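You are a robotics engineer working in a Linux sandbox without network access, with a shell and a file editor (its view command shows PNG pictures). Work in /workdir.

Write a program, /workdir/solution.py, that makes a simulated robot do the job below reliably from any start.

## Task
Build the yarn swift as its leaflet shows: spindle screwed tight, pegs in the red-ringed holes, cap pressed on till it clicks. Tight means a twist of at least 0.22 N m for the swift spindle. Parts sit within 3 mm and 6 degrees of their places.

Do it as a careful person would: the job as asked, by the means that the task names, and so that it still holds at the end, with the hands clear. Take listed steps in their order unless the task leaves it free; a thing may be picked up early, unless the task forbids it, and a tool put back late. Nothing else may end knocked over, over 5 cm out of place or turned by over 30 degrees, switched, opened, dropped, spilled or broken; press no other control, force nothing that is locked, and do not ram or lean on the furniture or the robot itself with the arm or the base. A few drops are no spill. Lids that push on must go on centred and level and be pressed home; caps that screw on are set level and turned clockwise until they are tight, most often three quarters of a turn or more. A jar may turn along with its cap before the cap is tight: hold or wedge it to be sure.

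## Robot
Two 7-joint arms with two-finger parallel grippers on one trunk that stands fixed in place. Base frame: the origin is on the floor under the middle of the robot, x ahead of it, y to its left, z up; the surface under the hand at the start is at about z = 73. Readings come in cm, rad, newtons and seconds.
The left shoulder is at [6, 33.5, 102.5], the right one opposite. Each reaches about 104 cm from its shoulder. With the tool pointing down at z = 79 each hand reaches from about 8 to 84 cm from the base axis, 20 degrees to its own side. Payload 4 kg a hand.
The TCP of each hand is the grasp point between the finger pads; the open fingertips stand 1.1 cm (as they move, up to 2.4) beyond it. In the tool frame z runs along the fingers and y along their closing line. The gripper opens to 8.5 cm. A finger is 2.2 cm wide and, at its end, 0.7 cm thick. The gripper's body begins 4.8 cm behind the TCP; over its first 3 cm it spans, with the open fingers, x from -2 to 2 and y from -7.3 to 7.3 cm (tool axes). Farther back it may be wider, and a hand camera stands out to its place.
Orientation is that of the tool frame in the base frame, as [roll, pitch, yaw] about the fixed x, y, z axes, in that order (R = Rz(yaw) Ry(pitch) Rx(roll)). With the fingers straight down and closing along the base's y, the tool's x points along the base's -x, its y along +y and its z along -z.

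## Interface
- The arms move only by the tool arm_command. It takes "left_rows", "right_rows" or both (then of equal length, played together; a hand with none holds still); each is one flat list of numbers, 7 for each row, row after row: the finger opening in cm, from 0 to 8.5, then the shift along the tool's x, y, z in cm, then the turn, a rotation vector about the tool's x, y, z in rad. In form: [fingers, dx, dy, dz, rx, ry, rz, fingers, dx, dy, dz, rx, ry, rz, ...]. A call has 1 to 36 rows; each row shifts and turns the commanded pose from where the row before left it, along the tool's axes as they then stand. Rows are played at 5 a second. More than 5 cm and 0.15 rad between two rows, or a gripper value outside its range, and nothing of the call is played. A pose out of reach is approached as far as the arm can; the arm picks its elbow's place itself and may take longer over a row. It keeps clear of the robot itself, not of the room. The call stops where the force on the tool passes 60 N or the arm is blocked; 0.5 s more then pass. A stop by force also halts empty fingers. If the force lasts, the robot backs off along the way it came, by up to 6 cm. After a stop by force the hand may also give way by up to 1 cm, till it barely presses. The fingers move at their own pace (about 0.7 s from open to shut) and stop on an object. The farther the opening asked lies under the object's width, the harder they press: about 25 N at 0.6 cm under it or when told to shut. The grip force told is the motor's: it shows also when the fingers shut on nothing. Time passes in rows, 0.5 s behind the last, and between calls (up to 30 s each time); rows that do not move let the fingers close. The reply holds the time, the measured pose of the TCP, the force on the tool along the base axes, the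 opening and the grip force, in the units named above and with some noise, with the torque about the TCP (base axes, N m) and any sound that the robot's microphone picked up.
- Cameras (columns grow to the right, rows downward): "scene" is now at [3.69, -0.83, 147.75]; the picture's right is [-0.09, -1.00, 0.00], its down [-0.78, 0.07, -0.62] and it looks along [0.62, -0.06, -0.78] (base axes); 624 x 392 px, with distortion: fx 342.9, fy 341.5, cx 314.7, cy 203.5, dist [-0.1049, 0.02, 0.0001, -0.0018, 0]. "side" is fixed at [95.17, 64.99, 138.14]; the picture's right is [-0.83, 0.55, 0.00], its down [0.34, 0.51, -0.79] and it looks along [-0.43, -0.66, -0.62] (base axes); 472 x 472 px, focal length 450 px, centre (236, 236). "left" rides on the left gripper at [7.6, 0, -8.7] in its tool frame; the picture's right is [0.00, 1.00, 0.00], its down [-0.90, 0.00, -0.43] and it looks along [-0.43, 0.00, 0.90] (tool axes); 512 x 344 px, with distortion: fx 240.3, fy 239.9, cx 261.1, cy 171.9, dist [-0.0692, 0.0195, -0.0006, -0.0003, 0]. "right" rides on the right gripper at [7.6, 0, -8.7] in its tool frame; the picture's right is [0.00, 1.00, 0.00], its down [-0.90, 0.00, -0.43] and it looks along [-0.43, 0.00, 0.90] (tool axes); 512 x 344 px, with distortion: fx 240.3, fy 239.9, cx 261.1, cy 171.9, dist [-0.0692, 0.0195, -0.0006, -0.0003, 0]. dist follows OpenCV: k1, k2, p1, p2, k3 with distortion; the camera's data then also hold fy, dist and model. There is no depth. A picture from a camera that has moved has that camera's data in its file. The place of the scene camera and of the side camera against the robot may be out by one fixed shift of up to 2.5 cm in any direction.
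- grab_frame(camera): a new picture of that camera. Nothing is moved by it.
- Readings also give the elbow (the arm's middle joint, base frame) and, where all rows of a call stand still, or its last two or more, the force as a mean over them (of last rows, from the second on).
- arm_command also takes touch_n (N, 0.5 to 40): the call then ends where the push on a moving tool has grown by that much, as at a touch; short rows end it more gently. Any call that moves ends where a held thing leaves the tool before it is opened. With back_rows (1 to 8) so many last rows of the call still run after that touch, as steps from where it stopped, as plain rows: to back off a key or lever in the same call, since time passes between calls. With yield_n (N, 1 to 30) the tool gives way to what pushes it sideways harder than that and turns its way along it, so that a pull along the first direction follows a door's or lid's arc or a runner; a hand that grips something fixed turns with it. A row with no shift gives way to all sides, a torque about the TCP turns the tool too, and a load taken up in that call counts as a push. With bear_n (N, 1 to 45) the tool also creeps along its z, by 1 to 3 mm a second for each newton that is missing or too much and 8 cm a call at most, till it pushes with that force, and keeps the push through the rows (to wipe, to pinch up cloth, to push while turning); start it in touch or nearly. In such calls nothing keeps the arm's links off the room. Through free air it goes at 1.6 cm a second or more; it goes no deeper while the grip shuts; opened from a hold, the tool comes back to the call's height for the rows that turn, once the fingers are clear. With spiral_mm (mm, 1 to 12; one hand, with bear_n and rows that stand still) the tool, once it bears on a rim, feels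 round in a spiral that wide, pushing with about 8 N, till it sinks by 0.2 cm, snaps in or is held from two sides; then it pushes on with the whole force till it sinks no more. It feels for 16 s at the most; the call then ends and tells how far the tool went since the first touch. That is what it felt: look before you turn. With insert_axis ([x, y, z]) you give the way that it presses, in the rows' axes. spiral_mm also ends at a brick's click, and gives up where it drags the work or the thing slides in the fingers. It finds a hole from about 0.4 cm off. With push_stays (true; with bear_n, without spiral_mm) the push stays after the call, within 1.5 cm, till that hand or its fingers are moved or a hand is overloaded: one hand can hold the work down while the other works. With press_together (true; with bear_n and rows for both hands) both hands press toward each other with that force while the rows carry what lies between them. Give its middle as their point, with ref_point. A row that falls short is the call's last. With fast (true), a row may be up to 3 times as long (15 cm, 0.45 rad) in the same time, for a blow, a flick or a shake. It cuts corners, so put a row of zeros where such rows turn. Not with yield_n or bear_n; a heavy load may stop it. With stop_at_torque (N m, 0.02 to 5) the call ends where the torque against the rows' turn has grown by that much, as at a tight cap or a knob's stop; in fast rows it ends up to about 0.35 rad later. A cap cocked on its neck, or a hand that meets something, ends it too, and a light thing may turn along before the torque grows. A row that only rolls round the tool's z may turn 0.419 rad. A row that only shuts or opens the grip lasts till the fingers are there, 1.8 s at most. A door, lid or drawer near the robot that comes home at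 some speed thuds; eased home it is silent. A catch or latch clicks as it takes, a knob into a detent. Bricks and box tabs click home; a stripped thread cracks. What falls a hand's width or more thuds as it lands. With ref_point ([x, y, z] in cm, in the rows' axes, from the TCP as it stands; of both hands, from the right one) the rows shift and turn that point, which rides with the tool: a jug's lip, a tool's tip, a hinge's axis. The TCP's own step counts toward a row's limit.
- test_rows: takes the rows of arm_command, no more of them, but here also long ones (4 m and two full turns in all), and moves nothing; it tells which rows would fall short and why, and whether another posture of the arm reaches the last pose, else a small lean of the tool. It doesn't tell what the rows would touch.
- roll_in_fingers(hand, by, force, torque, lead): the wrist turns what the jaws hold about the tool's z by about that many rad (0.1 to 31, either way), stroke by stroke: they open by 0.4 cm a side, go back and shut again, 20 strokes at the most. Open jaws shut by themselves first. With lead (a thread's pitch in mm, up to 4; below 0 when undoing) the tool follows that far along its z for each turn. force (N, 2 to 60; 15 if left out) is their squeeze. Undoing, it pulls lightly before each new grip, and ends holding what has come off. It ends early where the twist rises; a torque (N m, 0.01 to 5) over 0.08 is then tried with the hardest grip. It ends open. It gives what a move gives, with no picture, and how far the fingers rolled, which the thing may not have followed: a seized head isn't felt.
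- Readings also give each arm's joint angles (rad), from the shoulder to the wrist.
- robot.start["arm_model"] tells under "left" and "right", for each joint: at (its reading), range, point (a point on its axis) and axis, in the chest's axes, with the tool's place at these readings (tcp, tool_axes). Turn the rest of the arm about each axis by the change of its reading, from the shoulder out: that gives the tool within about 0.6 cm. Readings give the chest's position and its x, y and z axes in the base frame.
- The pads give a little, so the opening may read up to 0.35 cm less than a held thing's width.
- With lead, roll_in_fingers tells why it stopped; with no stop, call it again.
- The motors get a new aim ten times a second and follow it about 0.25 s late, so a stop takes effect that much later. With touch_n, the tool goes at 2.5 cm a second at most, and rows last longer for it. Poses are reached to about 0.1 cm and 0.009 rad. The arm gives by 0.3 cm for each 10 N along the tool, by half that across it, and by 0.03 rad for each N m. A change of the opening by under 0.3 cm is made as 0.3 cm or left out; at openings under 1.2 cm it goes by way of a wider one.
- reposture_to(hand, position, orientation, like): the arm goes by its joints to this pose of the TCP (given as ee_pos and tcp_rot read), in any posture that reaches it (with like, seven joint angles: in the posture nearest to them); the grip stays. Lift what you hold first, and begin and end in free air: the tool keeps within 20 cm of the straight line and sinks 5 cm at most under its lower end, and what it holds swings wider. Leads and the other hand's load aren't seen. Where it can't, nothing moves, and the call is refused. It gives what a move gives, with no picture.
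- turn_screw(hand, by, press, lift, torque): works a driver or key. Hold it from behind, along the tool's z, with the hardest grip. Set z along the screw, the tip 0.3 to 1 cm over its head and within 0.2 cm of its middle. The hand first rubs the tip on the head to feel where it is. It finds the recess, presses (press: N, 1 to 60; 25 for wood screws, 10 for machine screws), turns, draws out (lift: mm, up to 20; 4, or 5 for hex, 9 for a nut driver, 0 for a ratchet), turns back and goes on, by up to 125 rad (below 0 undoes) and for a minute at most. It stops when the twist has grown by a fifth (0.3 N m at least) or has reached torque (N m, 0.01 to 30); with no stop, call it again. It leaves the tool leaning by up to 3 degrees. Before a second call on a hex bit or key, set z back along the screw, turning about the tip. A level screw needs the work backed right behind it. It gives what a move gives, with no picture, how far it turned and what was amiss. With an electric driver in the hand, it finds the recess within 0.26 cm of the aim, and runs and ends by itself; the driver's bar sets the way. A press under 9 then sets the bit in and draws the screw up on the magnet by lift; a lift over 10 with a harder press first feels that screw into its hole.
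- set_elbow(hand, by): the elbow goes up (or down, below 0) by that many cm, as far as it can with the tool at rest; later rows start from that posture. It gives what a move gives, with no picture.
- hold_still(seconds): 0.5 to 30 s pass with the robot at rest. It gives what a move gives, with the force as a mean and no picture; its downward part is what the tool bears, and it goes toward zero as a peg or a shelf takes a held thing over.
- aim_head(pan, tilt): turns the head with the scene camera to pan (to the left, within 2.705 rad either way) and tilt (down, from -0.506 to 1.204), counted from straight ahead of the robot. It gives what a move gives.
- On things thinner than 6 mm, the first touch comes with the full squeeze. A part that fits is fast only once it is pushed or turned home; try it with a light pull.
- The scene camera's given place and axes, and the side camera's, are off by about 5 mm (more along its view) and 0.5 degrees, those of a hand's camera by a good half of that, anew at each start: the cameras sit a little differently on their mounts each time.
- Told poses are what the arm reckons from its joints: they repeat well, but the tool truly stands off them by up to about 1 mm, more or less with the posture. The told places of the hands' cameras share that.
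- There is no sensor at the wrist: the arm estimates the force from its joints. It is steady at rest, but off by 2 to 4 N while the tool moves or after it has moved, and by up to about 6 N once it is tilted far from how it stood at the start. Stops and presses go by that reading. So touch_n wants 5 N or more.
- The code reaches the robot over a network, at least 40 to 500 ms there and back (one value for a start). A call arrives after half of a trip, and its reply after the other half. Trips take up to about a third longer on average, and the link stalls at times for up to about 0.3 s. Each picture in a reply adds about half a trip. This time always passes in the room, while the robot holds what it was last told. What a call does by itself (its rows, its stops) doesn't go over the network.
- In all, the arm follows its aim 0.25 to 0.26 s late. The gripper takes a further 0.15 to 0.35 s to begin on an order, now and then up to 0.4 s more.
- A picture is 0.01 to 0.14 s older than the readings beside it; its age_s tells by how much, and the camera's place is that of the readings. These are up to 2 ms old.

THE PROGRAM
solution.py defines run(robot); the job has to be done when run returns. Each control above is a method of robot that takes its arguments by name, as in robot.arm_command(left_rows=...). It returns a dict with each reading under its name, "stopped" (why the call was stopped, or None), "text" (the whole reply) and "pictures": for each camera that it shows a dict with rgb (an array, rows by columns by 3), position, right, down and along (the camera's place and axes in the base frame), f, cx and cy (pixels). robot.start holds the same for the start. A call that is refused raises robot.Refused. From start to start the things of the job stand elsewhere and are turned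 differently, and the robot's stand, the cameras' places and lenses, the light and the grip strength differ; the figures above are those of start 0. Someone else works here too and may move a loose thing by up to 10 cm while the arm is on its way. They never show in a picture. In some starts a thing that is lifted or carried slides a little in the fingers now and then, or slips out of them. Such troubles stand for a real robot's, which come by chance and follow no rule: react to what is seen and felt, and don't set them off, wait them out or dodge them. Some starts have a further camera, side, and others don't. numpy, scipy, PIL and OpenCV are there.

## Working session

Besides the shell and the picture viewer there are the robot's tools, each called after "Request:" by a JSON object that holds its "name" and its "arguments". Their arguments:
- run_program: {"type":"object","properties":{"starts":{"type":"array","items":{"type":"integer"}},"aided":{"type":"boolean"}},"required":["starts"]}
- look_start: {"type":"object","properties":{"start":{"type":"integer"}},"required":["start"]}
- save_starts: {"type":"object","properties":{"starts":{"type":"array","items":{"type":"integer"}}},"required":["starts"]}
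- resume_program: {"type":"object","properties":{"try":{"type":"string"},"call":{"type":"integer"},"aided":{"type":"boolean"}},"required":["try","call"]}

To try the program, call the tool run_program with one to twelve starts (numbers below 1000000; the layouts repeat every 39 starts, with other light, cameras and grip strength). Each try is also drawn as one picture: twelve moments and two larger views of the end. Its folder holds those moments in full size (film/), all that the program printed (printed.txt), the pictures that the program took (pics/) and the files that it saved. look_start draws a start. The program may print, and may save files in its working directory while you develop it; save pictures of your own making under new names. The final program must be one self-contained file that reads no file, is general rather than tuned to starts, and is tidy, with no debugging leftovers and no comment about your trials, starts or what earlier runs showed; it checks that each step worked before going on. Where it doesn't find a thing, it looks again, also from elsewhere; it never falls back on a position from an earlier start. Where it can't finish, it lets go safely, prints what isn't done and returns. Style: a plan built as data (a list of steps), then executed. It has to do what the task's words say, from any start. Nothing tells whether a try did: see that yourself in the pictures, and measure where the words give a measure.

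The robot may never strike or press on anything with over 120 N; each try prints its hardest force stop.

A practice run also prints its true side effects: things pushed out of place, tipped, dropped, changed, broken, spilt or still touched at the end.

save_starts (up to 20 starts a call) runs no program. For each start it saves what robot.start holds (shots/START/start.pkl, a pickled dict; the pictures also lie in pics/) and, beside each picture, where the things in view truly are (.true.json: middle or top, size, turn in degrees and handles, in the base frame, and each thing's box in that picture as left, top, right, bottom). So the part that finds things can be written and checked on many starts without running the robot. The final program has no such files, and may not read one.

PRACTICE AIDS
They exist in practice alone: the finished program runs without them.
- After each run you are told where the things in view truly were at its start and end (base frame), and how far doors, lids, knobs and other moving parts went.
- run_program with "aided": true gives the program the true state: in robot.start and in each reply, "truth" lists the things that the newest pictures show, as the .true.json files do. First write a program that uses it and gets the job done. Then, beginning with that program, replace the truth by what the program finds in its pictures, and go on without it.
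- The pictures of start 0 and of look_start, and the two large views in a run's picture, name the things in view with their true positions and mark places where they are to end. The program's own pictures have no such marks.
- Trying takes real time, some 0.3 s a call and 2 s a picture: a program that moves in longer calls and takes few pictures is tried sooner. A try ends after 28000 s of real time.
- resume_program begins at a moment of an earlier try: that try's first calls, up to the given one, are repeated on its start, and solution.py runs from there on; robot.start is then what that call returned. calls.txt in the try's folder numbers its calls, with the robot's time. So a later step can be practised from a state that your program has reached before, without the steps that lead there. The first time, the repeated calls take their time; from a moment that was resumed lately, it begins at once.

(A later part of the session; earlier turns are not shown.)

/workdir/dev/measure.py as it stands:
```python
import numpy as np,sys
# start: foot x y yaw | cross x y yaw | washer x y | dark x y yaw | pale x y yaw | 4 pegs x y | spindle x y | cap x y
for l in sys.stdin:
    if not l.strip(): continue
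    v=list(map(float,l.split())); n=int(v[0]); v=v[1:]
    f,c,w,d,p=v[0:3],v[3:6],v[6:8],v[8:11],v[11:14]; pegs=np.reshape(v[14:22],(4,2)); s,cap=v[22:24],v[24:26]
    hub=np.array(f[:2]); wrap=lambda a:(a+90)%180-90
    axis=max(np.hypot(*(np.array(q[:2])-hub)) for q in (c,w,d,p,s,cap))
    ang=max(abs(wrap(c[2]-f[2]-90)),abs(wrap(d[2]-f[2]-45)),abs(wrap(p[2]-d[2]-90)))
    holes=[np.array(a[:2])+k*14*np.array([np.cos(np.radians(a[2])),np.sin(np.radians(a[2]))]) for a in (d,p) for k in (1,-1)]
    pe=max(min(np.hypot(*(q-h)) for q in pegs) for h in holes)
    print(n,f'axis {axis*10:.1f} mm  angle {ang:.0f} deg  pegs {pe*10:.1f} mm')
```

View /tmp/m.png

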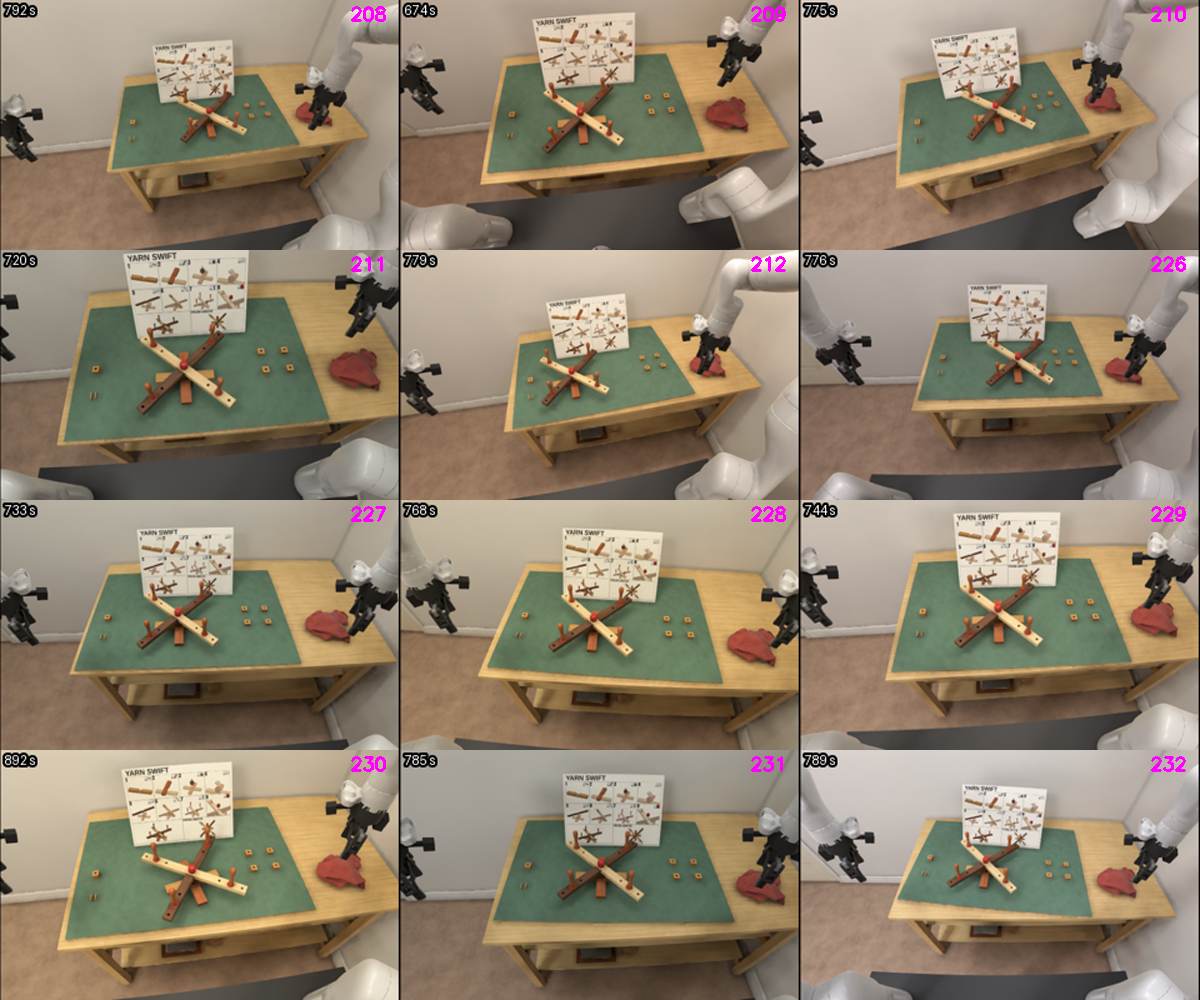

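Request:
{"name": "run_program", "arguments": {"starts": [313,316,319,322,324,330,332,334,336,339,341,350], "aided": false}}

```text
start 313: the program ran to its end; ended at 706 s after 295 calls; force stops 0; side effects: none; picture: runs/031_start313/film.png
truly, at the start (base frame, cm): swift foot middle [58.0, 9.1, 74.9], turned 73.0 degrees; short cross bar middle [57.2, 22.0, 74.9], turned 2.0 degrees; white nylon washer middle [50.5, 31.8, 74.9], turned -88.0 degrees; dark swift arm middle [40.8, 18.6, 74.7], turned -88.0 degrees; pale swift arm middle [42.0, -25.4, 74.7], turned -88.0 degrees; skein peg middle [57.0, -28.0, 78.9], turned -88.0 degrees; skein peg middle [57.3, -37.0, 78.9], turned -88.0 degrees; skein peg middle [65.0, -27.8, 78.9], turned -88.0 degrees; skein peg middle [65.3, -36.8, 78.9], turned -88.0 degrees; swift spindle middle [57.2, 32.8, 76.1], turned 146.0 degrees; red spindle cap middle [69.7, -12.5, 75.2], turned -104.0 degrees; green work board middle [65.4, -2.8, 74.4], turned -88.0 degrees; red jumper middle [52.5, -62.4, 75.3], its own corners (two of the hem, then the upper outer ends) [[49.4, -56.2, 73.3], [61.4, -71.1, 73.3], [52.9, -69.6, 76.5], [49.7, -60.5, 73.1]], the middle of its top edge [58.8, -62.4, 73.4], 18% lying open
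truly, at the end (base frame, cm): swift foot middle [55.3, 12.5, 74.9], turned 0.0 degrees; short cross bar middle [55.3, 12.5, 74.9], turned 92.0 degrees; white nylon washer middle [55.2, 12.5, 79.5], turned -103.0 degrees; dark swift arm middle [55.3, 12.5, 80.5], turned -134.0 degrees; pale swift arm middle [55.3, 12.5, 80.5], turned -45.0 degrees; skein peg middle [65.1, 22.5, 84.7], turned -61.0 degrees; skein peg middle [45.5, 2.5, 84.7], turned -45.0 degrees; skein peg middle [45.3, 22.4, 84.7], turned -45.0 degrees; skein peg middle [65.2, 2.7, 84.7], turned -58.0 degrees; swift spindle middle [55.3, 12.5, 78.4], turned 40.0 degrees; red spindle cap middle [55.3, 12.5, 82.8], turned -84.0 degrees; red jumper middle [52.5, -62.4, 75.3], its own corners (two of the hem, then the upper outer ends) [[49.4, -56.2, 73.3], [61.4, -71.1, 73.3], [52.9, -69.6, 76.5], [49.7, -60.5, 73.1]], the middle of its top edge [58.8, -62.4, 73.4], 18% lying open

start 316: the program ran to its end; ended at 852 s after 343 calls; force stops 0; side effects: none; picture: runs/031_start316/film.png
truly, at the start (base frame, cm): swift foot middle [41.2, 6.7, 74.9], turned -120.0 degrees; short cross bar middle [42.7, 25.6, 74.9], turned 26.0 degrees; white nylon washer middle [39.4, 35.8, 74.9], turned -93.0 degrees; dark swift arm middle [28.9, 23.2, 74.7], turned -93.0 degrees; pale swift arm middle [26.9, -20.7, 74.7], turned -93.0 degrees; skein peg middle [41.7, -24.4, 78.9], turned -93.0 degrees; skein peg middle [41.3, -33.4, 78.9], turned -93.0 degrees; skein peg middle [49.7, -24.8, 78.9], turned -93.0 degrees; skein peg middle [49.3, -33.7, 78.9], turned -93.0 degrees; swift spindle middle [57.0, 32.3, 76.0], turned -51.0 degrees; red spindle cap middle [55.3, -39.8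, 75.2], turned -100.0 degrees; red jumper middle [37.5, -57.4, 75.3], its own corners (two of the hem, then the upper outer ends) [[34.4, -51.2, 73.3], [46.4, -66.1, 73.3], [37.9, -64.6, 76.5], [34.7, -55.5, 73.1]], the middle of its top edge [43.8, -57.4, 73.4], 18% lying open; green work board middle [51.8, 0.2, 74.4], turned -93.0 degrees; yarn swift leaflet middle [70.9, -0.7, 87.2], turned -93.0 degrees
truly, at the end (base frame, cm): swift foot middle [42.4, -1.7, 74.9], turned -94.0 degrees; short cross bar middle [42.5, -1.7, 74.9], turned -4.0 degrees; white nylon washer middle [42.4, -1.7, 79.5], turned -82.0 degrees; dark swift arm middle [42.5, -1.7, 80.5], turned -49.0 degrees; pale swift arm middle [42.5, -1.7, 80.5], turned -141.0 degrees; skein peg middle [33.3, 8.9, 84.7], turned -77.0 degrees; skein peg middle [51.6, -12.4, 84.7], turned -62.0 degrees; skein peg middle [31.6, -10.6, 84.7], turned -111.0 degrees; skein peg middle [53.3, 7.1, 84.7], turned -56.0 degrees; swift spindle middle [42.4, -1.7, 78.4], turned -14.0 degrees; red spindle cap middle [42.4, -1.7, 82.8], turned -45.0 degrees; red jumper middle [37.5, -57.4, 75.3], its own corners (two of the hem, then the upper outer ends) [[34.4, -51.2, 73.3], [46.4, -66.1, 73.3], [37.9, -64.6, 76.5], [34.7, -55.5, 73.1]], the middle of its top edge [43.8, -57.4, 73.4], 18% lying open
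cap (fit): the cap is not where it was

start 319: the program ran to its end; ended at 758 s after 309 calls; force stops 0; side effects: none; picture: runs/031_start319/film.png
truly, at the start (base frame, cm): swift foot middle [53.3, -2.3, 74.9], turned 32.0 degrees; short cross bar middle [57.5, 29.9, 74.9], turned 167.0 degrees; white nylon washer middle [48.6, 37.4, 74.9], turned -90.0 degrees; dark swift arm middle [38.7, 24.3, 74.7], turned -90.0 degrees; pale swift arm middle [38.1, -22.8, 74.7], turned -84.0 degrees; skein peg middle [54.0, -22.6, 78.9], turned -90.0 degrees; skein peg middle [54.0, -31.6, 78.9], turned -90.0 degrees; skein peg middle [62.0, -22.5, 78.9], turned -90.0 degrees; skein peg middle [62.0, -31.5, 78.9], turned -90.0 degrees; swift spindle middle [62.3, 40.3, 76.0], turned 126.0 degrees; red spindle cap middle [63.8, -38.8, 75.2], turned 70.0 degrees; green work board middle [62.8, 2.5, 74.4], turned -90.0 degrees; red jumper middle [47.5, -57.4, 75.3], its own corners (two of the hem, then the upper outer ends) [[44.4, -51.2, 73.3], [56.4, -66.1, 73.3], [47.9, -64.6, 76.5], [44.7, -55.5, 73.1]], the middle of its top edge [53.8, -57.4, 73.4], 18% lying open
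truly, at the end (base frame, cm): swift foot middle [52.1, -1.6, 74.9], turned 91.0 degrees; short cross bar middle [52.1, -1.7, 74.9], turned -179.0 degrees; white nylon washer middle [52.1, -1.7, 79.5], turned -59.0 degrees; dark swift arm middle [52.1, -1.6, 80.5], turned -44.0 degrees; pale swift arm middle [52.1, -1.6, 80.5], turned -134.0 degrees; skein peg middle [42.0, 8.0, 84.7], turned -57.0 degrees; skein peg middle [62.2, -11.3, 84.7], turned -80.0 degrees; skein peg middle [42.4, -11.7, 84.7], turned -72.0 degrees; skein peg middle [61.8, 8.5, 84.7], turned -70.0 degrees; swift spindle middle [52.1, -1.6, 78.4], turned 20.0 degrees; red spindle cap middle [52.2, -1.6, 82.9], turned 114.0 degrees; red jumper middle [47.5, -57.4, 75.3], its own corners (two of the hem, then the upper outer ends) [[44.4, -51.2, 73.3], [56.4, -66.1, 73.3], [47.9, -64.6, 76.5], [44.7, -55.5, 73.1]], the middle of its top edge [53.8, -57.4, 73.4], 18% lying open
dark arm (fit): the right hand did not get there (out of reach)

start 322: the program ran to its end; ended at 878 s after 364 calls; force stops 0; side effects: none; picture: runs/031_start322/film.png
truly, at the start (base frame, cm): swift foot middle [65.4, -6.9, 74.9], turned -165.0 degrees; short cross bar middle [60.6, 13.1, 74.9], turned -18.0 degrees; white nylon washer middle [55.3, 27.4, 74.9], turned -91.0 degrees; dark swift arm middle [45.1, 14.5, 74.7], turned -91.0 degrees; pale swift arm middle [42.6, -35.3, 74.7], turned -90.0 degrees; skein peg middle [59.4, -32.7, 78.9], turned -91.0 degrees; skein peg middle [59.2, -41.7, 78.9], turned -91.0 degrees; skein peg middle [67.4, -32.8, 78.9], turned -91.0 degrees; skein peg middle [67.2, -41.8, 78.9], turned -91.0 degrees; swift spindle middle [67.5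, 30.0, 76.1], turned 55.0 degrees; red spindle cap middle [55.0, -16.6, 75.2], turned -2.0 degrees
truly, at the end (base frame, cm): swift foot middle [59.1, 2.0, 74.9], turned 178.0 degrees; short cross bar middle [59.1, 2.0, 74.9], turned -91.0 degrees; white nylon washer middle [59.1, 2.0, 79.5], turned -107.0 degrees; dark swift arm middle [59.1, 2.0, 80.5], turned -137.0 degrees; pale swift arm middle [59.1, 2.0, 80.5], turned -47.0 degrees; skein peg middle [69.4, 11.6, 84.7], turned -74.0 degrees; skein peg middle [48.8, -7.5, 84.7], turned 165.0 degrees; skein peg middle [49.6, 12.3, 84.7], turned -42.0 degrees; skein peg middle [68.6, -8.3, 84.7], turned -67.0 degrees; swift spindle middle [59.1, 2.0, 78.4], turned -116.0 degrees; red spindle cap middle [59.1, 2.0, 82.8], turned -3.0 degrees; red jumper middle [57.5, -67.4, 75.3], its own corners (two of the hem, then the upper outer ends) [[54.4, -61.2, 73.3], [66.4, -76.1, 73.3], [57.9, -74.6, 76.5], [54.7, -65.5, 73.1]], the middle of its top edge [63.8, -67.4, 73.4], 18% lying open
foot (set out): the right hand did not get there (stopped in row 8 (right hand): the held thing left the tool; the commanded pose is now the measured one)
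dark arm (fit): the right hand did not get there (stopped in row 6 (right hand): the held thing left the tool; the commanded pose is now the measured one)
peg 2 (fit): the right hand did not get there (stopped in row 7 (right hand): the held thing left the tool; the commanded pose is now the measured one)

start 324: the program ran to its end; ended at 803 s after 284 calls; force stops 0; side effects: none; picture: runs/031_start324/film.png
truly, at the start (base frame, cm): swift foot middle [55.7, 7.7, 74.9], turned -87.0 degrees; short cross bar middle [71.7, 25.1, 74.9], turned 112.0 degrees; white nylon washer middle [55.4, 31.9, 74.9], turned -90.0 degrees; dark swift arm middle [45.4, 18.8, 74.7], turned -90.0 degrees; pale swift arm middle [48.6, -23.4, 74.7], turned 82.0 degrees; skein peg middle [60.5, -28.1, 78.9], turned -90.0 degrees; skein peg middle [60.6, -37.1, 78.9], turned -90.0 degrees; skein peg middle [68.5, -28.1, 78.9], turned -90.0 degrees; skein peg middle [68.6, -37.1, 78.9], turned -90.0 degrees; swift spindle middle [52.7, 37.9, 76.0], turned -44.0 degrees; red spindle cap middle [75.3, -20.2, 75.2], turned 51.0 degrees; green work board middle [69.5, -3.1, 74.4], turned -90.0 degrees; yarn swift leaflet middle [88.6, -3.1, 87.2], turned -90.0 degrees
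truly, at the end (base frame, cm): swift foot middle [60.2, 1.9, 74.9], turned -90.0 degrees; short cross bar middle [60.3, 2.0, 74.9], turned 0.0 degrees; white nylon washer middle [60.2, 1.9, 79.5], turned -106.0 degrees; dark swift arm middle [60.2, 1.9, 80.5], turned -46.0 degrees; pale swift arm middle [60.3, 1.9, 80.5], turned 44.0 degrees; skein peg middle [70.0, -8.1, 84.7], turned -92.0 degrees; skein peg middle [50.4, 11.9, 84.7], turned -61.0 degrees; skein peg middle [70.3, 11.6, 84.7], turned -76.0 degrees; skein peg middle [50.2, -7.9, 84.7], turned -51.0 degrees; swift spindle middle [60.2, 1.9, 78.4], turned 155.0 degrees; red spindle cap middle [60.2, 1.9, 82.8], turned 82.0 degrees; red jumper middle [57.5, -62.4, 75.3], its own corners (two of the hem, then the upper outer ends) [[54.4, -56.2, 73.3], [66.4, -71.1, 73.3], [57.9, -69.6, 76.5], [54.7, -60.5, 73.1]], the middle of its top edge [63.8, -62.4, 73.4], 18% lying open

start 330: the program ran to its end; ended at 1084 s after 393 calls; force stops 0; side effects: none; picture: runs/031_start330/film.png
truly, at the start (base frame, cm): swift foot middle [69.8, -2.5, 74.9], turned 85.0 degrees; short cross bar middle [66.0, 28.0, 74.9], turned 0.0 degrees; white nylon washer middle [59.5, 38.0, 74.9], turned -90.0 degrees; dark swift arm middle [49.5, 25.0, 74.7], turned -90.0 degrees; pale swift arm middle [59.4, -4.4, 74.7], turned 92.0 degrees; skein peg middle [64.5, -22.0, 78.9], turned -90.0 degrees; skein peg middle [64.5, -31.0, 78.9], turned -90.0 degrees; skein peg middle [72.5, -22.0, 78.9], turned -90.0 degrees; skein peg middle [72.5, -31.0, 78.9], turned -90.0 degrees; swift spindle middle [73.0, 36.8, 76.0], turned 91.0 degrees; red spindle cap middle [57.9, -35.6, 75.2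], turned -35.0 degrees; red jumper middle [62.5, -57.5, 75.3], its own corners (two of the hem, then the upper outer ends) [[59.4, -51.2, 73.3], [71.4, -66.1, 73.3], [62.9, -64.6, 76.5], [59.7, -55.5, 73.1]], the middle of its top edge [68.8, -57.4, 73.4], 18% lying open
truly, at the end (base frame, cm): swift foot middle [59.9, -1.1, 74.9], turned 179.0 degrees; short cross bar middle [59.9, -1.1, 74.9], turned -90.0 degrees; white nylon washer middle [59.9, -1.2, 79.5], turned -136.0 degrees; dark swift arm middle [59.9, -1.2, 80.5], turned -135.0 degrees; pale swift arm middle [59.9, -1.2, 80.5], turned -45.0 degrees; skein peg middle [69.8, 8.7, 84.7], turned -90.0 degrees; skein peg middle [50.0, -11.0, 84.7], turned -60.0 degrees; skein peg middle [50.0, 8.7, 84.7], turned -60.0 degrees; skein peg middle [69.8, -11.1, 84.7], turned -72.0 degrees; swift spindle middle [59.9, -1.1, 78.4], turned 140.0 degrees; red spindle cap middle [59.9, -1.1, 82.9], turned -15.0 degrees; red jumper middle [62.5, -57.5, 75.3], its own corners (two of the hem, then the upper outer ends) [[59.4, -51.2, 73.3], [71.4, -66.1, 73.3], [62.9, -64.6, 76.5], [59.7, -55.5, 73.1]], the middle of its top edge [68.8, -57.4, 73.4], 18% lying open
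foot (set out): the pale arm did not come up (stopped in row 5 (right hand): the held thing left the tool; the commanded pose is now the measured one)
washer (fit): the left hand did not get there (stopped in row 11 (left hand): the held thing left the tool; the commanded pose is now the measured one)
washer (fit): the fingers did not close on the washer
dark arm (fit): the dark arm does not sit in the fingers as it should
pale arm (fit): the pale arm did not come up (stopped in row 5 (right hand): the held thing left the tool; the commanded pose is now the measured one)
pale arm (fit): the pale arm does not sit in the fingers as it should

start 332: the program ran to its end; ended at 760 s after 281 calls; force stops 0; side effects: none; picture: runs/031_start332/film.png
truly, at the start (base frame, cm): swift foot middle [65.1, -2.3, 74.9], turned 178.0 degrees; short cross bar middle [63.5, 23.2, 74.9], turned 49.0 degrees; white nylon washer middle [54.6, 38.1, 74.9], turned -90.0 degrees; dark swift arm middle [44.6, 25.1, 74.7], turned -90.0 degrees; pale swift arm middle [44.4, -18.9, 74.7], turned -90.0 degrees; skein peg middle [59.4, -21.9, 78.9], turned -90.0 degrees; skein peg middle [59.4, -30.9, 78.9], turned -90.0 degrees; skein peg middle [67.4, -21.9, 78.9], turned -90.0 degrees; skein peg middle [67.4, -30.9, 78.9], turned -90.0 degrees; swift spindle middle [66.3, 43.0, 76.0], turned -132.0 degrees; red spindle cap middle [59.9, -16.8, 75.2], turned -10.0 degrees; green work board middle [68.5, 3.1, 74.4], turned -90.0 degrees
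truly, at the end (base frame, cm): swift foot middle [59.4, -0.8, 74.9], turned 89.0 degrees; short cross bar middle [59.4, -0.8, 74.9], turned -1.0 degrees; white nylon washer middle [59.4, -0.7, 79.5], turned -108.0 degrees; dark swift arm middle [59.4, -0.8, 80.5], turned -45.0 degrees; pale swift arm middle [59.4, -0.8, 80.5], turned -135.0 degrees; skein peg middle [49.6, 9.2, 84.7], turned -58.0 degrees; skein peg middle [69.2, -10.7, 84.7], turned -80.0 degrees; skein peg middle [49.5, -10.6, 84.7], turned -73.0 degrees; skein peg middle [69.4, 9.1, 84.7], turned -79.0 degrees; swift spindle middle [59.4, -0.8, 78.4], turned 84.0 degrees; red spindle cap middle [59.4, -0.8, 82.8], turned 4.0 degrees; red jumper middle [57.5, -57.4, 75.3], its own corners (two of the hem, then the upper outer ends) [[54.4, -51.2, 73.3], [66.4, -66.1, 73.3], [57.9, -64.6, 76.5], [54.7, -55.5, 73.1]], the middle of its top edge [63.8, -57.4, 73.4], 18% lying open

start 334: the program ran to its end; ended at 728 s after 265 calls; force stops 0; side effects: none; picture: runs/031_start334/film.png
truly, at the start (base frame, cm): swift foot middle [69.5, 4.0, 74.9], turned 64.0 degrees; short cross bar middle [69.6, 34.1, 74.9], turned -64.0 degrees; white nylon washer middle [59.2, 42.9, 74.9], turned -91.0 degrees; dark swift arm middle [49.1, 30.0, 74.7], turned -91.0 degrees; pale swift arm middle [52.6, -15.0, 74.7], turned 101.0 degrees; skein peg middle [63.5, -17.2, 78.9], turned -91.0 degrees; skein peg middle [63.4, -26.2, 78.9], turned -91.0 degrees; skein peg middle [71.5, -17.3, 78.9], turned -91.0 degrees; skein peg middle [71.4, -26.3, 78.9], turned -91.0 degrees; swift spindle middle [81.0, 33.6, 76.0], turned -142.0 degrees; red spindle cap middle [77.6,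 -33.3, 75.2], turned 161.0 degrees; red jumper middle [62.5, -52.4, 75.3], its own corners (two of the hem, then the upper outer ends) [[59.4, -46.2, 73.3], [71.4, -61.1, 73.3], [62.9, -59.6, 76.5], [59.7, -50.5, 73.1]], the middle of its top edge [68.8, -52.4, 73.4], 18% lying open
truly, at the end (base frame, cm): swift foot middle [63.3, 5.4, 74.9], turned 89.0 degrees; short cross bar middle [63.3, 5.4, 74.9], turned -1.0 degrees; white nylon washer middle [63.3, 5.4, 79.5], turned -111.0 degrees; dark swift arm middle [63.3, 5.4, 80.5], turned -46.0 degrees; pale swift arm middle [63.3, 5.4, 80.5], turned 44.0 degrees; skein peg middle [53.6, 15.5, 84.7], turned 175.0 degrees; skein peg middle [73.0, -4.6, 84.7], turned -86.0 degrees; skein peg middle [53.2, -4.3, 84.7], turned -59.0 degrees; skein peg middle [73.3, 15.2, 84.7], turned -75.0 degrees; swift spindle middle [63.3, 5.4, 78.4], turned 110.0 degrees; red spindle cap middle [63.3, 5.4, 82.9], turned -167.0 degrees; red jumper middle [62.5, -52.4, 75.3], its own corners (two of the hem, then the upper outer ends) [[59.4, -46.2, 73.3], [71.4, -61.1, 73.3], [62.9, -59.6, 76.5], [59.7, -50.5, 73.1]], the middle of its top edge [68.8, -52.4, 73.4], 18% lying open
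peg 1 (fit): the right hand did not get there (stopped in row 6 (right hand): the held thing left the tool; the commanded pose is now the measured one)

start 336: the program ran to its end; ended at 775 s after 284 calls; force stops 0; side effects: none; picture: runs/031_start336/film.png
truly, at the start (base frame, cm): swift foot middle [65.0, -8.9, 74.9], turned 36.0 degrees; short cross bar middle [64.4, 16.6, 74.9], turned -165.0 degrees; white nylon washer middle [54.1, 27.4, 74.9], turned -91.0 degrees; dark swift arm middle [42.9, 13.3, 74.7], turned 86.0 degrees; pale swift arm middle [43.1, -29.4, 74.7], turned -91.0 degrees; skein peg middle [58.1, -32.6, 78.9], turned -91.0 degrees; skein peg middle [57.9, -41.6, 78.9], turned -91.0 degrees; skein peg middle [66.1, -32.8, 78.9], turned -91.0 degrees; skein peg middle [65.9, -41.8, 78.9], turned -91.0 degrees; swift spindle middle [61.4, 30.0, 76.0], turned -15.0 degrees; red spindle cap middle [71.3, -49.5, 75.2], turned 148.0 degrees; red jumper middle [52.5, -67.4, 75.3], its own corners (two of the hem, then the upper outer ends) [[49.4, -61.2, 73.3], [61.4, -76.1, 73.3], [52.9, -74.6, 76.5], [49.7, -65.5, 73.1]], the middle of its top edge [58.8, -67.4, 73.4], 18% lying open; green work board middle [67.5, -7.8, 74.4], turned -91.0 degrees; yarn swift leaflet middle [86.6, -8.1, 87.2], turned -91.0 degrees
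truly, at the end (base frame, cm): swift foot middle [58.2, -2.7, 74.9], turned 88.0 degrees; short cross bar middle [58.3, -2.7, 74.9], turned 178.0 degrees; white nylon washer middle [58.2, -2.7, 79.5], turned -109.0 degrees; dark swift arm middle [58.2, -2.7, 80.5], turned 133.0 degrees; pale swift arm middle [58.2, -2.7, 80.5], turned -137.0 degrees; skein peg middle [67.7, -12.9, 84.7], turned -82.0 degrees; skein peg middle [48.7, 7.6, 84.7], turned -30.0 degrees; skein peg middle [68.5, 6.8, 84.7], turned -77.0 degrees; skein peg middle [47.9, -12.2, 84.7], turned -58.0 degrees; swift spindle middle [58.2, -2.7, 78.4], turned -54.0 degrees; red spindle cap middle [58.2, -2.7, 82.9], turned -154.0 degrees; red jumper middle [52.5, -67.4, 75.3], its own corners (two of the hem, then the upper outer ends) [[49.4, -61.2, 73.3], [61.4, -76.1, 73.3], [52.9, -74.6, 76.5], [49.7, -65.5, 73.1]], the middle of its top edge [58.8, -67.4, 73.4], 18% lying open
spindle (fit): the spindle did not come up (stopped in row 5 (left hand): the held thing left the tool; the commanded pose is now the measured one)

start 339: the program ran to its end; ended at 782 s after 284 calls; force stops 0; side effects: none; picture: runs/031_start339/film.png
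truly, at the start (base frame, cm): swift foot middle [74.0, 14.1, 74.9], turned -44.0 degrees; short cross bar middle [67.2, 27.2, 74.9], turned 1.0 degrees; white nylon washer middle [60.6, 37.1, 74.9], turned -89.0 degrees; dark swift arm middle [50.7, 24.0, 74.7], turned -89.0 degrees; pale swift arm middle [49.5, -24.6, 74.7], turned -86.0 degrees; skein peg middle [66.4, -22.8, 78.9], turned -89.0 degrees; skein peg middle [66.5, -31.8, 78.9], turned -89.0 degrees; skein peg middle [74.4, -22.7, 78.9], turned -89.0 degrees; skein peg middle [74.5, -31.7, 78.9], turned -89.0 degrees; swift spindle middle [78.3, 35.6, 76.0], turned 100.0 degrees; red spindle cap middle [61.5, -19.7, 75.2], turned 170.0 degrees; red jumper middle [62.5, -57.4, 75.3], its own corners (two of the hem, then the upper outer ends) [[59.4, -51.2, 73.3], [71.4, -66.1, 73.3], [62.9, -64.6, 76.5], [59.7, -55.5, 73.1]], the middle of its top edge [68.8, -57.4, 73.4], 18% lying open; green work board middle [75.0, 2.3, 74.4], turned -89.0 degrees
truly, at the end (base frame, cm): swift foot middle [63.8, -1.9, 74.9], turned -90.0 degrees; short cross bar middle [63.8, -1.9, 74.9], turned 0.0 degrees; white nylon washer middle [63.8, -1.9, 79.5], turned -117.0 degrees; dark swift arm middle [63.8, -1.9, 80.5], turned -45.0 degrees; pale swift arm middle [63.8, -1.9, 80.5], turned -135.0 degrees; skein peg middle [53.9, 8.0, 84.7], turned -59.0 degrees; skein peg middle [73.7, -11.8, 84.7], turned -90.0 degrees; skein peg middle [53.9, -11.9, 84.7], turned -59.0 degrees; skein peg middle [73.6, 8.0, 84.7], turned -72.0 degrees; swift spindle middle [63.8, -1.9, 78.4], turned 169.0 degrees; red spindle cap middle [63.7, -1.9, 82.9], turned 167.0 degrees; red jumper middle [62.5, -57.4, 75.3], its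 own corners (two of the hem, then the upper outer ends) [[59.4, -51.2, 73.3], [71.4, -66.1, 73.3], [62.9, -64.6, 76.5], [59.7, -55.5, 73.1]], the middle of its top edge [68.8, -57.4, 73.4], 18% lying open

start 341: the program ran to its end; ended at 800 s after 297 calls; force stops 0; side effects: none; picture: runs/031_start341/film.png
truly, at the start (base frame, cm): swift foot middle [77.3, -8.1, 74.9], turned -84.0 degrees; short cross bar middle [72.5, 10.5, 74.9], turned 2.0 degrees; white nylon washer middle [62.0, 22.9, 74.9], turned -90.0 degrees; dark swift arm middle [51.9, 9.9, 74.7], turned -90.0 degrees; pale swift arm middle [61.3, -26.0, 74.7], turned 91.0 degrees; skein peg middle [66.7, -37.1, 78.9], turned -90.0 degrees; skein peg middle [66.7, -46.1, 78.9], turned -90.0 degrees; skein peg middle [74.7, -37.2, 78.9], turned -90.0 degrees; skein peg middle [74.7, -46.2, 78.9], turned -90.0 degrees; swift spindle middle [79.1, 24.0, 76.0], turned 84.0 degrees; red spindle cap middle [74.0, -53.0, 75.2], turned 138.0 degrees; red jumper middle [62.5, -72.4, 75.3], its own corners (two of the hem, then the upper outer ends) [[59.4, -66.2, 73.3], [71.4, -81.1, 73.3], [62.9, -79.6, 76.5], [59.7, -70.5, 73.1]], the middle of its top edge [68.8, -72.4, 73.4], 18% lying open
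truly, at the end (base frame, cm): swift foot middle [57.6, 3.4, 74.9], turned -31.0 degrees; short cross bar middle [57.6, 3.4, 74.9], turned 60.0 degrees; white nylon washer middle [57.6, 3.4, 79.5], turned -106.0 degrees; dark swift arm middle [57.6, 3.4, 80.5], turned 14.0 degrees; pale swift arm middle [57.6, 3.4, 80.5], turned 104.0 degrees; skein peg middle [71.1, 6.8, 84.7], turned -63.0 degrees; skein peg middle [44.0, 0.0, 84.7], turned -46.0 degrees; skein peg middle [54.3, 17.0, 84.7], turned -46.0 degrees; skein peg middle [60.9, -10.2, 84.7], turned -44.0 degrees; swift spindle middle [57.6, 3.4, 78.4], turned 179.0 degrees; red spindle cap middle [57.6, 3.4, 82.9], turned 177.0 degrees; red jumper middle [62.5, -72.4, 75.3], its own corners (two of the hem, then the upper outer ends) [[59.4, -66.2, 73.3], [71.4, -81.1, 73.3], [62.9, -79.6, 76.5], [59.7, -70.5, 73.1]], the middle of its top edge [68.8, -72.4, 73.4], 18% lying open
cross bar (fit): the cross bar is not where it was

start 350: the program ran to its end; ended at 790 s after 319 calls; force stops 0; side effects: none; picture: runs/031_start350/film.png
truly, at the start (base frame, cm): swift foot middle [70.7, -8.4, 74.9], turned -105.0 degrees; short cross bar middle [54.4, 13.7, 74.9], turned 77.0 degrees; white nylon washer middle [54.5, 28.0, 74.9], turned -90.0 degrees; dark swift arm middle [44.5, 15.0, 74.7], turned -90.0 degrees; pale swift arm middle [52.7, -22.9, 74.7], turned -95.0 degrees; skein peg middle [59.5, -32.0, 78.9], turned -90.0 degrees; skein peg middle [59.5, -41.0, 78.9], turned -90.0 degrees; skein peg middle [67.5, -32.0, 78.9], turned -90.0 degrees; skein peg middle [67.5, -41.0, 78.9], turned -90.0 degrees; swift spindle middle [71.6, 13.7, 76.0], turned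 86.0 degrees; red spindle cap middle [77.4, -38.2, 75.2], turned -19.0 degrees; red jumper middle [57.5, -67.4, 75.3], its own corners (two of the hem, then the upper outer ends) [[54.4, -61.2, 73.3], [66.4, -76.1, 73.3], [57.9, -74.6, 76.5], [54.7, -65.5, 73.1]], the middle of its top edge [63.8, -67.4, 73.4], 18% lying open; green work board middle [68.5, -7.0, 74.4], turned -90.0 degrees; yarn swift leaflet middle [87.6, -7.0, 87.2], turned -90.0 degrees
truly, at the end (base frame, cm): swift foot middle [60.5, 4.1, 74.9], turned -91.0 degrees; short cross bar middle [60.5, 4.1, 74.9], turned 0.0 degrees; white nylon washer middle [60.5, 4.1, 79.5], turned -107.0 degrees; dark swift arm middle [60.5, 4.2, 80.5], turned -45.0 degrees; pale swift arm middle [60.5, 4.1, 80.5], turned -135.0 degrees; skein peg middle [70.3, -5.8, 84.7], turned -75.0 degrees; skein peg middle [50.7, 14.2, 84.7], turned -43.0 degrees; skein peg middle [70.4, 14.0, 84.7], turned -72.0 degrees; skein peg middle [50.5, -5.7, 84.7], turned -38.0 degrees; swift spindle middle [60.5, 4.1, 78.4], turned 165.0 degrees; red spindle cap middle [60.5, 4.1, 82.8], turned 18.0 degrees; red jumper middle [57.5, -67.4, 75.3], its own corners (two of the hem, then the upper outer ends) [[54.4, -61.2, 73.3], [66.4, -76.1, 73.3], [57.9, -74.6, 76.5], [54.7, -65.5, 73.1]], the middle of its top edge [63.8, -67.4, 73.4], 18% lying open
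spindle (fit): the spindle is not where it was
pale arm (fit): the right hand did not get there (stopped in row 6 (right hand): the held thing left the tool; the commanded pose is now the measured one)
```

```bash
cd /workdir; python3 dev/measure.py <<'E'
313 55.3 12.5 0 55.3 12.5 92 55.2 12.5 55.3 12.5 -134 55.3 12.5 -45 65.1 22.5 45.5 2.5 45.3 22.4 65.2 2.7 55.3 12.5 55.3 12.5
316 42.4 -1.7 -94 42.5 -1.7 -4 42.4 -1.7 42.5 -1.7 -49 42.5 -1.7 -141 33.3 8.9 51.6 -12.4 31.6 -10.6 53.3 7.1 42.4 -1.7 42.4 -1.7
319 52.1 -1.6 91 52.1 -1.7 -179 52.1 -1.7 52.1 -1.6 -44 52.1 -1.6 -134 42.0 8.0 62.2 -11.3 42.4 -11.7 61.8 8.5 52.1 -1.6 52.2 -1.6
322 59.1 2.0 178 59.1 2.0 -91 59.1 2.0 59.1 2.0 -137 59.1 2.0 -47 69.4 11.6 48.8 -7.5 49.6 12.3 68.6 -8.3 59.1 2.0 59.1 2.0
324 60.2 1.9 -90 60.3 2.0 0 60.2 1.9 60.2 1.9 -46 60.3 1.9 44 70.0 -8.1 50.4 11.9 70.3 11.6 50.2 -7.9 60.2 1.9 60.2 1.9
330 59.9 -1.1 179 59.9 -1.1 -90 59.9 -1.2 59.9 -1.2 -135 59.9 -1.2 -45 69.8 8.7 50.0 -11.0 50.0 8.7 69.8 -11.1 59.9 -1.1 59.9 -1.1
332 59.4 -0.8 89 59.4 -0.8 -1 59.4 -0.7 59.4 -0.8 -45 59.4 -0.8 -135 49.6 9.2 69.2 -10.7 49.5 -10.6 69.4 9.1 59.4 -0.8 59.4 -0.8
334 63.3 5.4 89 63.3 5.4 -1 63.3 5.4 63.3 5.4 -46 63.3 5.4 44 53.6 15.5 73.0 -4.6 53.2 -4.3 73.3 15.2 63.3 5.4 63.3 5.4
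336 58.2 -2.7 88 58.3 -2.7 178 58.2 -2.7 58.2 -2.7 133 58.2 -2.7 -137 67.7 -12.9 48.7 7.6 68.5 6.8 47.9 -12.2 58.2 -2.7 58.2 -2.7
339 63.8 -1.9 -90 63.8 -1.9 0 63.8 -1.9 63.8 -1.9 -45 63.8 -1.9 -135 53.9 8.0 73.7 -11.8 53.9 -11.9 73.6 8.0 63.8 -1.9 63.7 -1.9
341 57.6 3.4 -31 57.6 3.4 60 57.6 3.4 57.6 3.4 14 57.6 3.4 104 71.1 6.8 44.0 0.0 54.3 17.0 60.9 -10.2 57.6 3.4 57.6 3.4
350 60.5 4.1 -91 60.5 4.1 0 60.5 4.1 60.5 4.2 -45 60.5 4.1 -135 70.3 -5.8 50.7 14.2 70.4 14.0 50.5 -5.7 60.5 4.1 60.5 4.1
E
for r in runs/03[01]_*; do echo "${r#runs/} slips $(grep -c 'left the tool' $r/printed.txt) other $(grep -v 'left the tool' $r/printed.txt | grep -c ':') notdone $(grep -c 'Not done' $r/printed.txt) $(cmp -s $r/solution.py solution.py && echo same)"; done; cat runs/03[01]_*/printed.txt | grep -c 'left the tool'; cat runs/03[01]_*/printed.txt | grep -v 'left the tool'
python3 - <<'E'
import glob,cv2,numpy as np
ims=[]
for r in sorted(glob.glob('/workdir/runs/031_*')):
    im=cv2.imread(r+'/film.png')[400:600,960:1280]; im=cv2.resize(im,None,fx=1.25,fy=1.25,interpolation=cv2.INTER_CUBIC); cv2.putText(im,r[-3:],(350,20),0,0.6,(255,0,255),2); ims.append(im)
cv2.imwrite('/tmp/m.png',np.vstack([np.hstack(ims[i:i+3]) for i in range(0,12,3)]))
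E
md5sum solution.py dev/final_v1.py
```

```text
313 axis 1.0 mm  angle 2 deg  pegs 1.0 mm
316 axis 1.0 mm  angle 2 deg  pegs 1.6 mm
319 axis 1.0 mm  angle 0 deg  pegs 1.3 mm
322 axis 0.0 mm  angle 1 deg  pegs 0.8 mm
324 axis 1.4 mm  angle 1 deg  pegs 1.0 mm
330 axis 1.0 mm  angle 1 deg  pegs 1.0 mm
332 axis 1.0 mm  angle 1 deg  pegs 1.4 mm
334 axis 0.0 mm  angle 0 deg  pegs 1.0 mm
336 axis 1.0 mm  angle 0 deg  pegs 0.8 mm
339 axis 1.0 mm  angle 0 deg  pegs 1.0 mm
341 axis 0.0 mm  angle 1 deg  pegs 0.9 mm
350 axis 1.0 mm  angle 1 deg  pegs 1.4 mm
030_start208 slips 0 other 0 notdone 0 same
030_start209 slips 0 other 0 notdone 0 same
030_start210 slips 0 other 1 notdone 0 same
030_start211 slips 0 other 0 notdone 0 same
030_start212 slips 0 other 0 notdone 0 same
030_start226 slips 2 other 0 notdone 0 same
030_start227 slips 0 other 0 notdone 0 same
030_start228 slips 0 other 0 notdone 0 same
030_start229 slips 0 other 0 notdone 0 same
030_start230 slips 2 other 1 notdone 0 same
030_start231 slips 0 other 0 notdone 0 same
030_start232 slips 0 other 1 notdone 0 same
031_start313 slips 0 other 0 notdone 0 same
031_start316 slips 0 other 1 notdone 0 same
031_start319 slips 0 other 1 notdone 0 same
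031_start322 slips 3 other 0 notdone 0 same
031_start324 slips 0 other 0 notdone 0 same
031_start330 slips 3 other 3 notdone 0 same
031_start332 slips 0 other 0 notdone 0 same
031_start334 slips 1 other 0 notdone 0 same
031_start336 slips 1 other 0 notdone 0 same
031_start339 slips 0 other 0 notdone 0 same
031_start341 slips 0 other 1 notdone 0 same
031_start350 slips 1 other 1 notdone 0 same
13
cross bar (fit): the fingers did not close on the cross bar
spindle (fit): the fingers have no room beside the spindle
cross bar (fit): the cross bar is not where it was
cap (fit): the cap is not where it was
dark arm (fit): the right hand did not get there (out of reach)
washer (fit): the fingers did not close on the washer
dark arm (fit): the dark arm does not sit in the fingers as it should
pale arm (fit): the pale arm does not sit in the fingers as it should
cross bar (fit): the cross bar is not where it was
spindle (fit): the spindle is not where it was
4ff82b0c39da375a83c6c8b9e917ed08  solution.py
4ff82b0c39da375a83c6c8b9e917ed08  dev/final_v1.py
```

View /tmp/m.png

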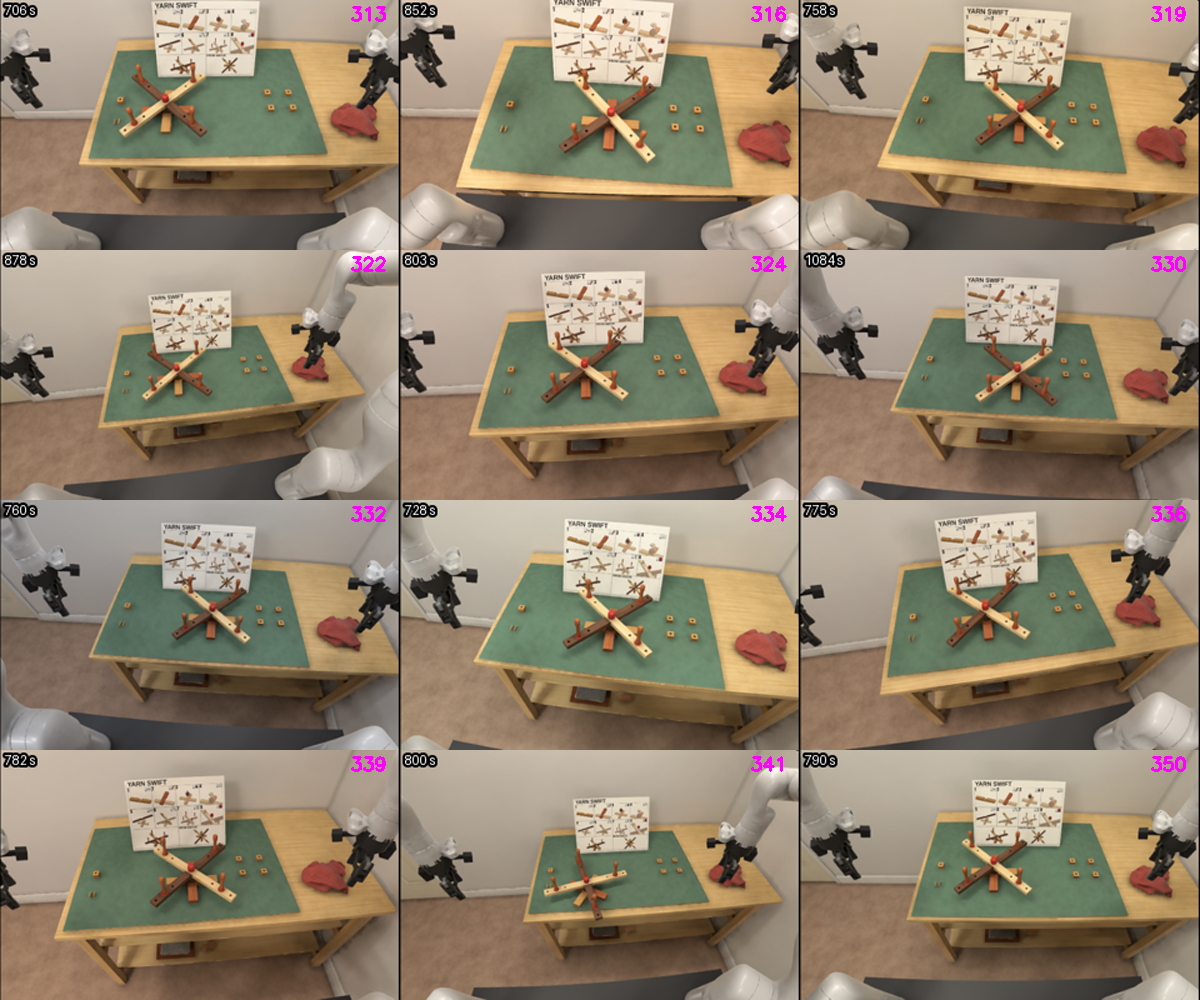

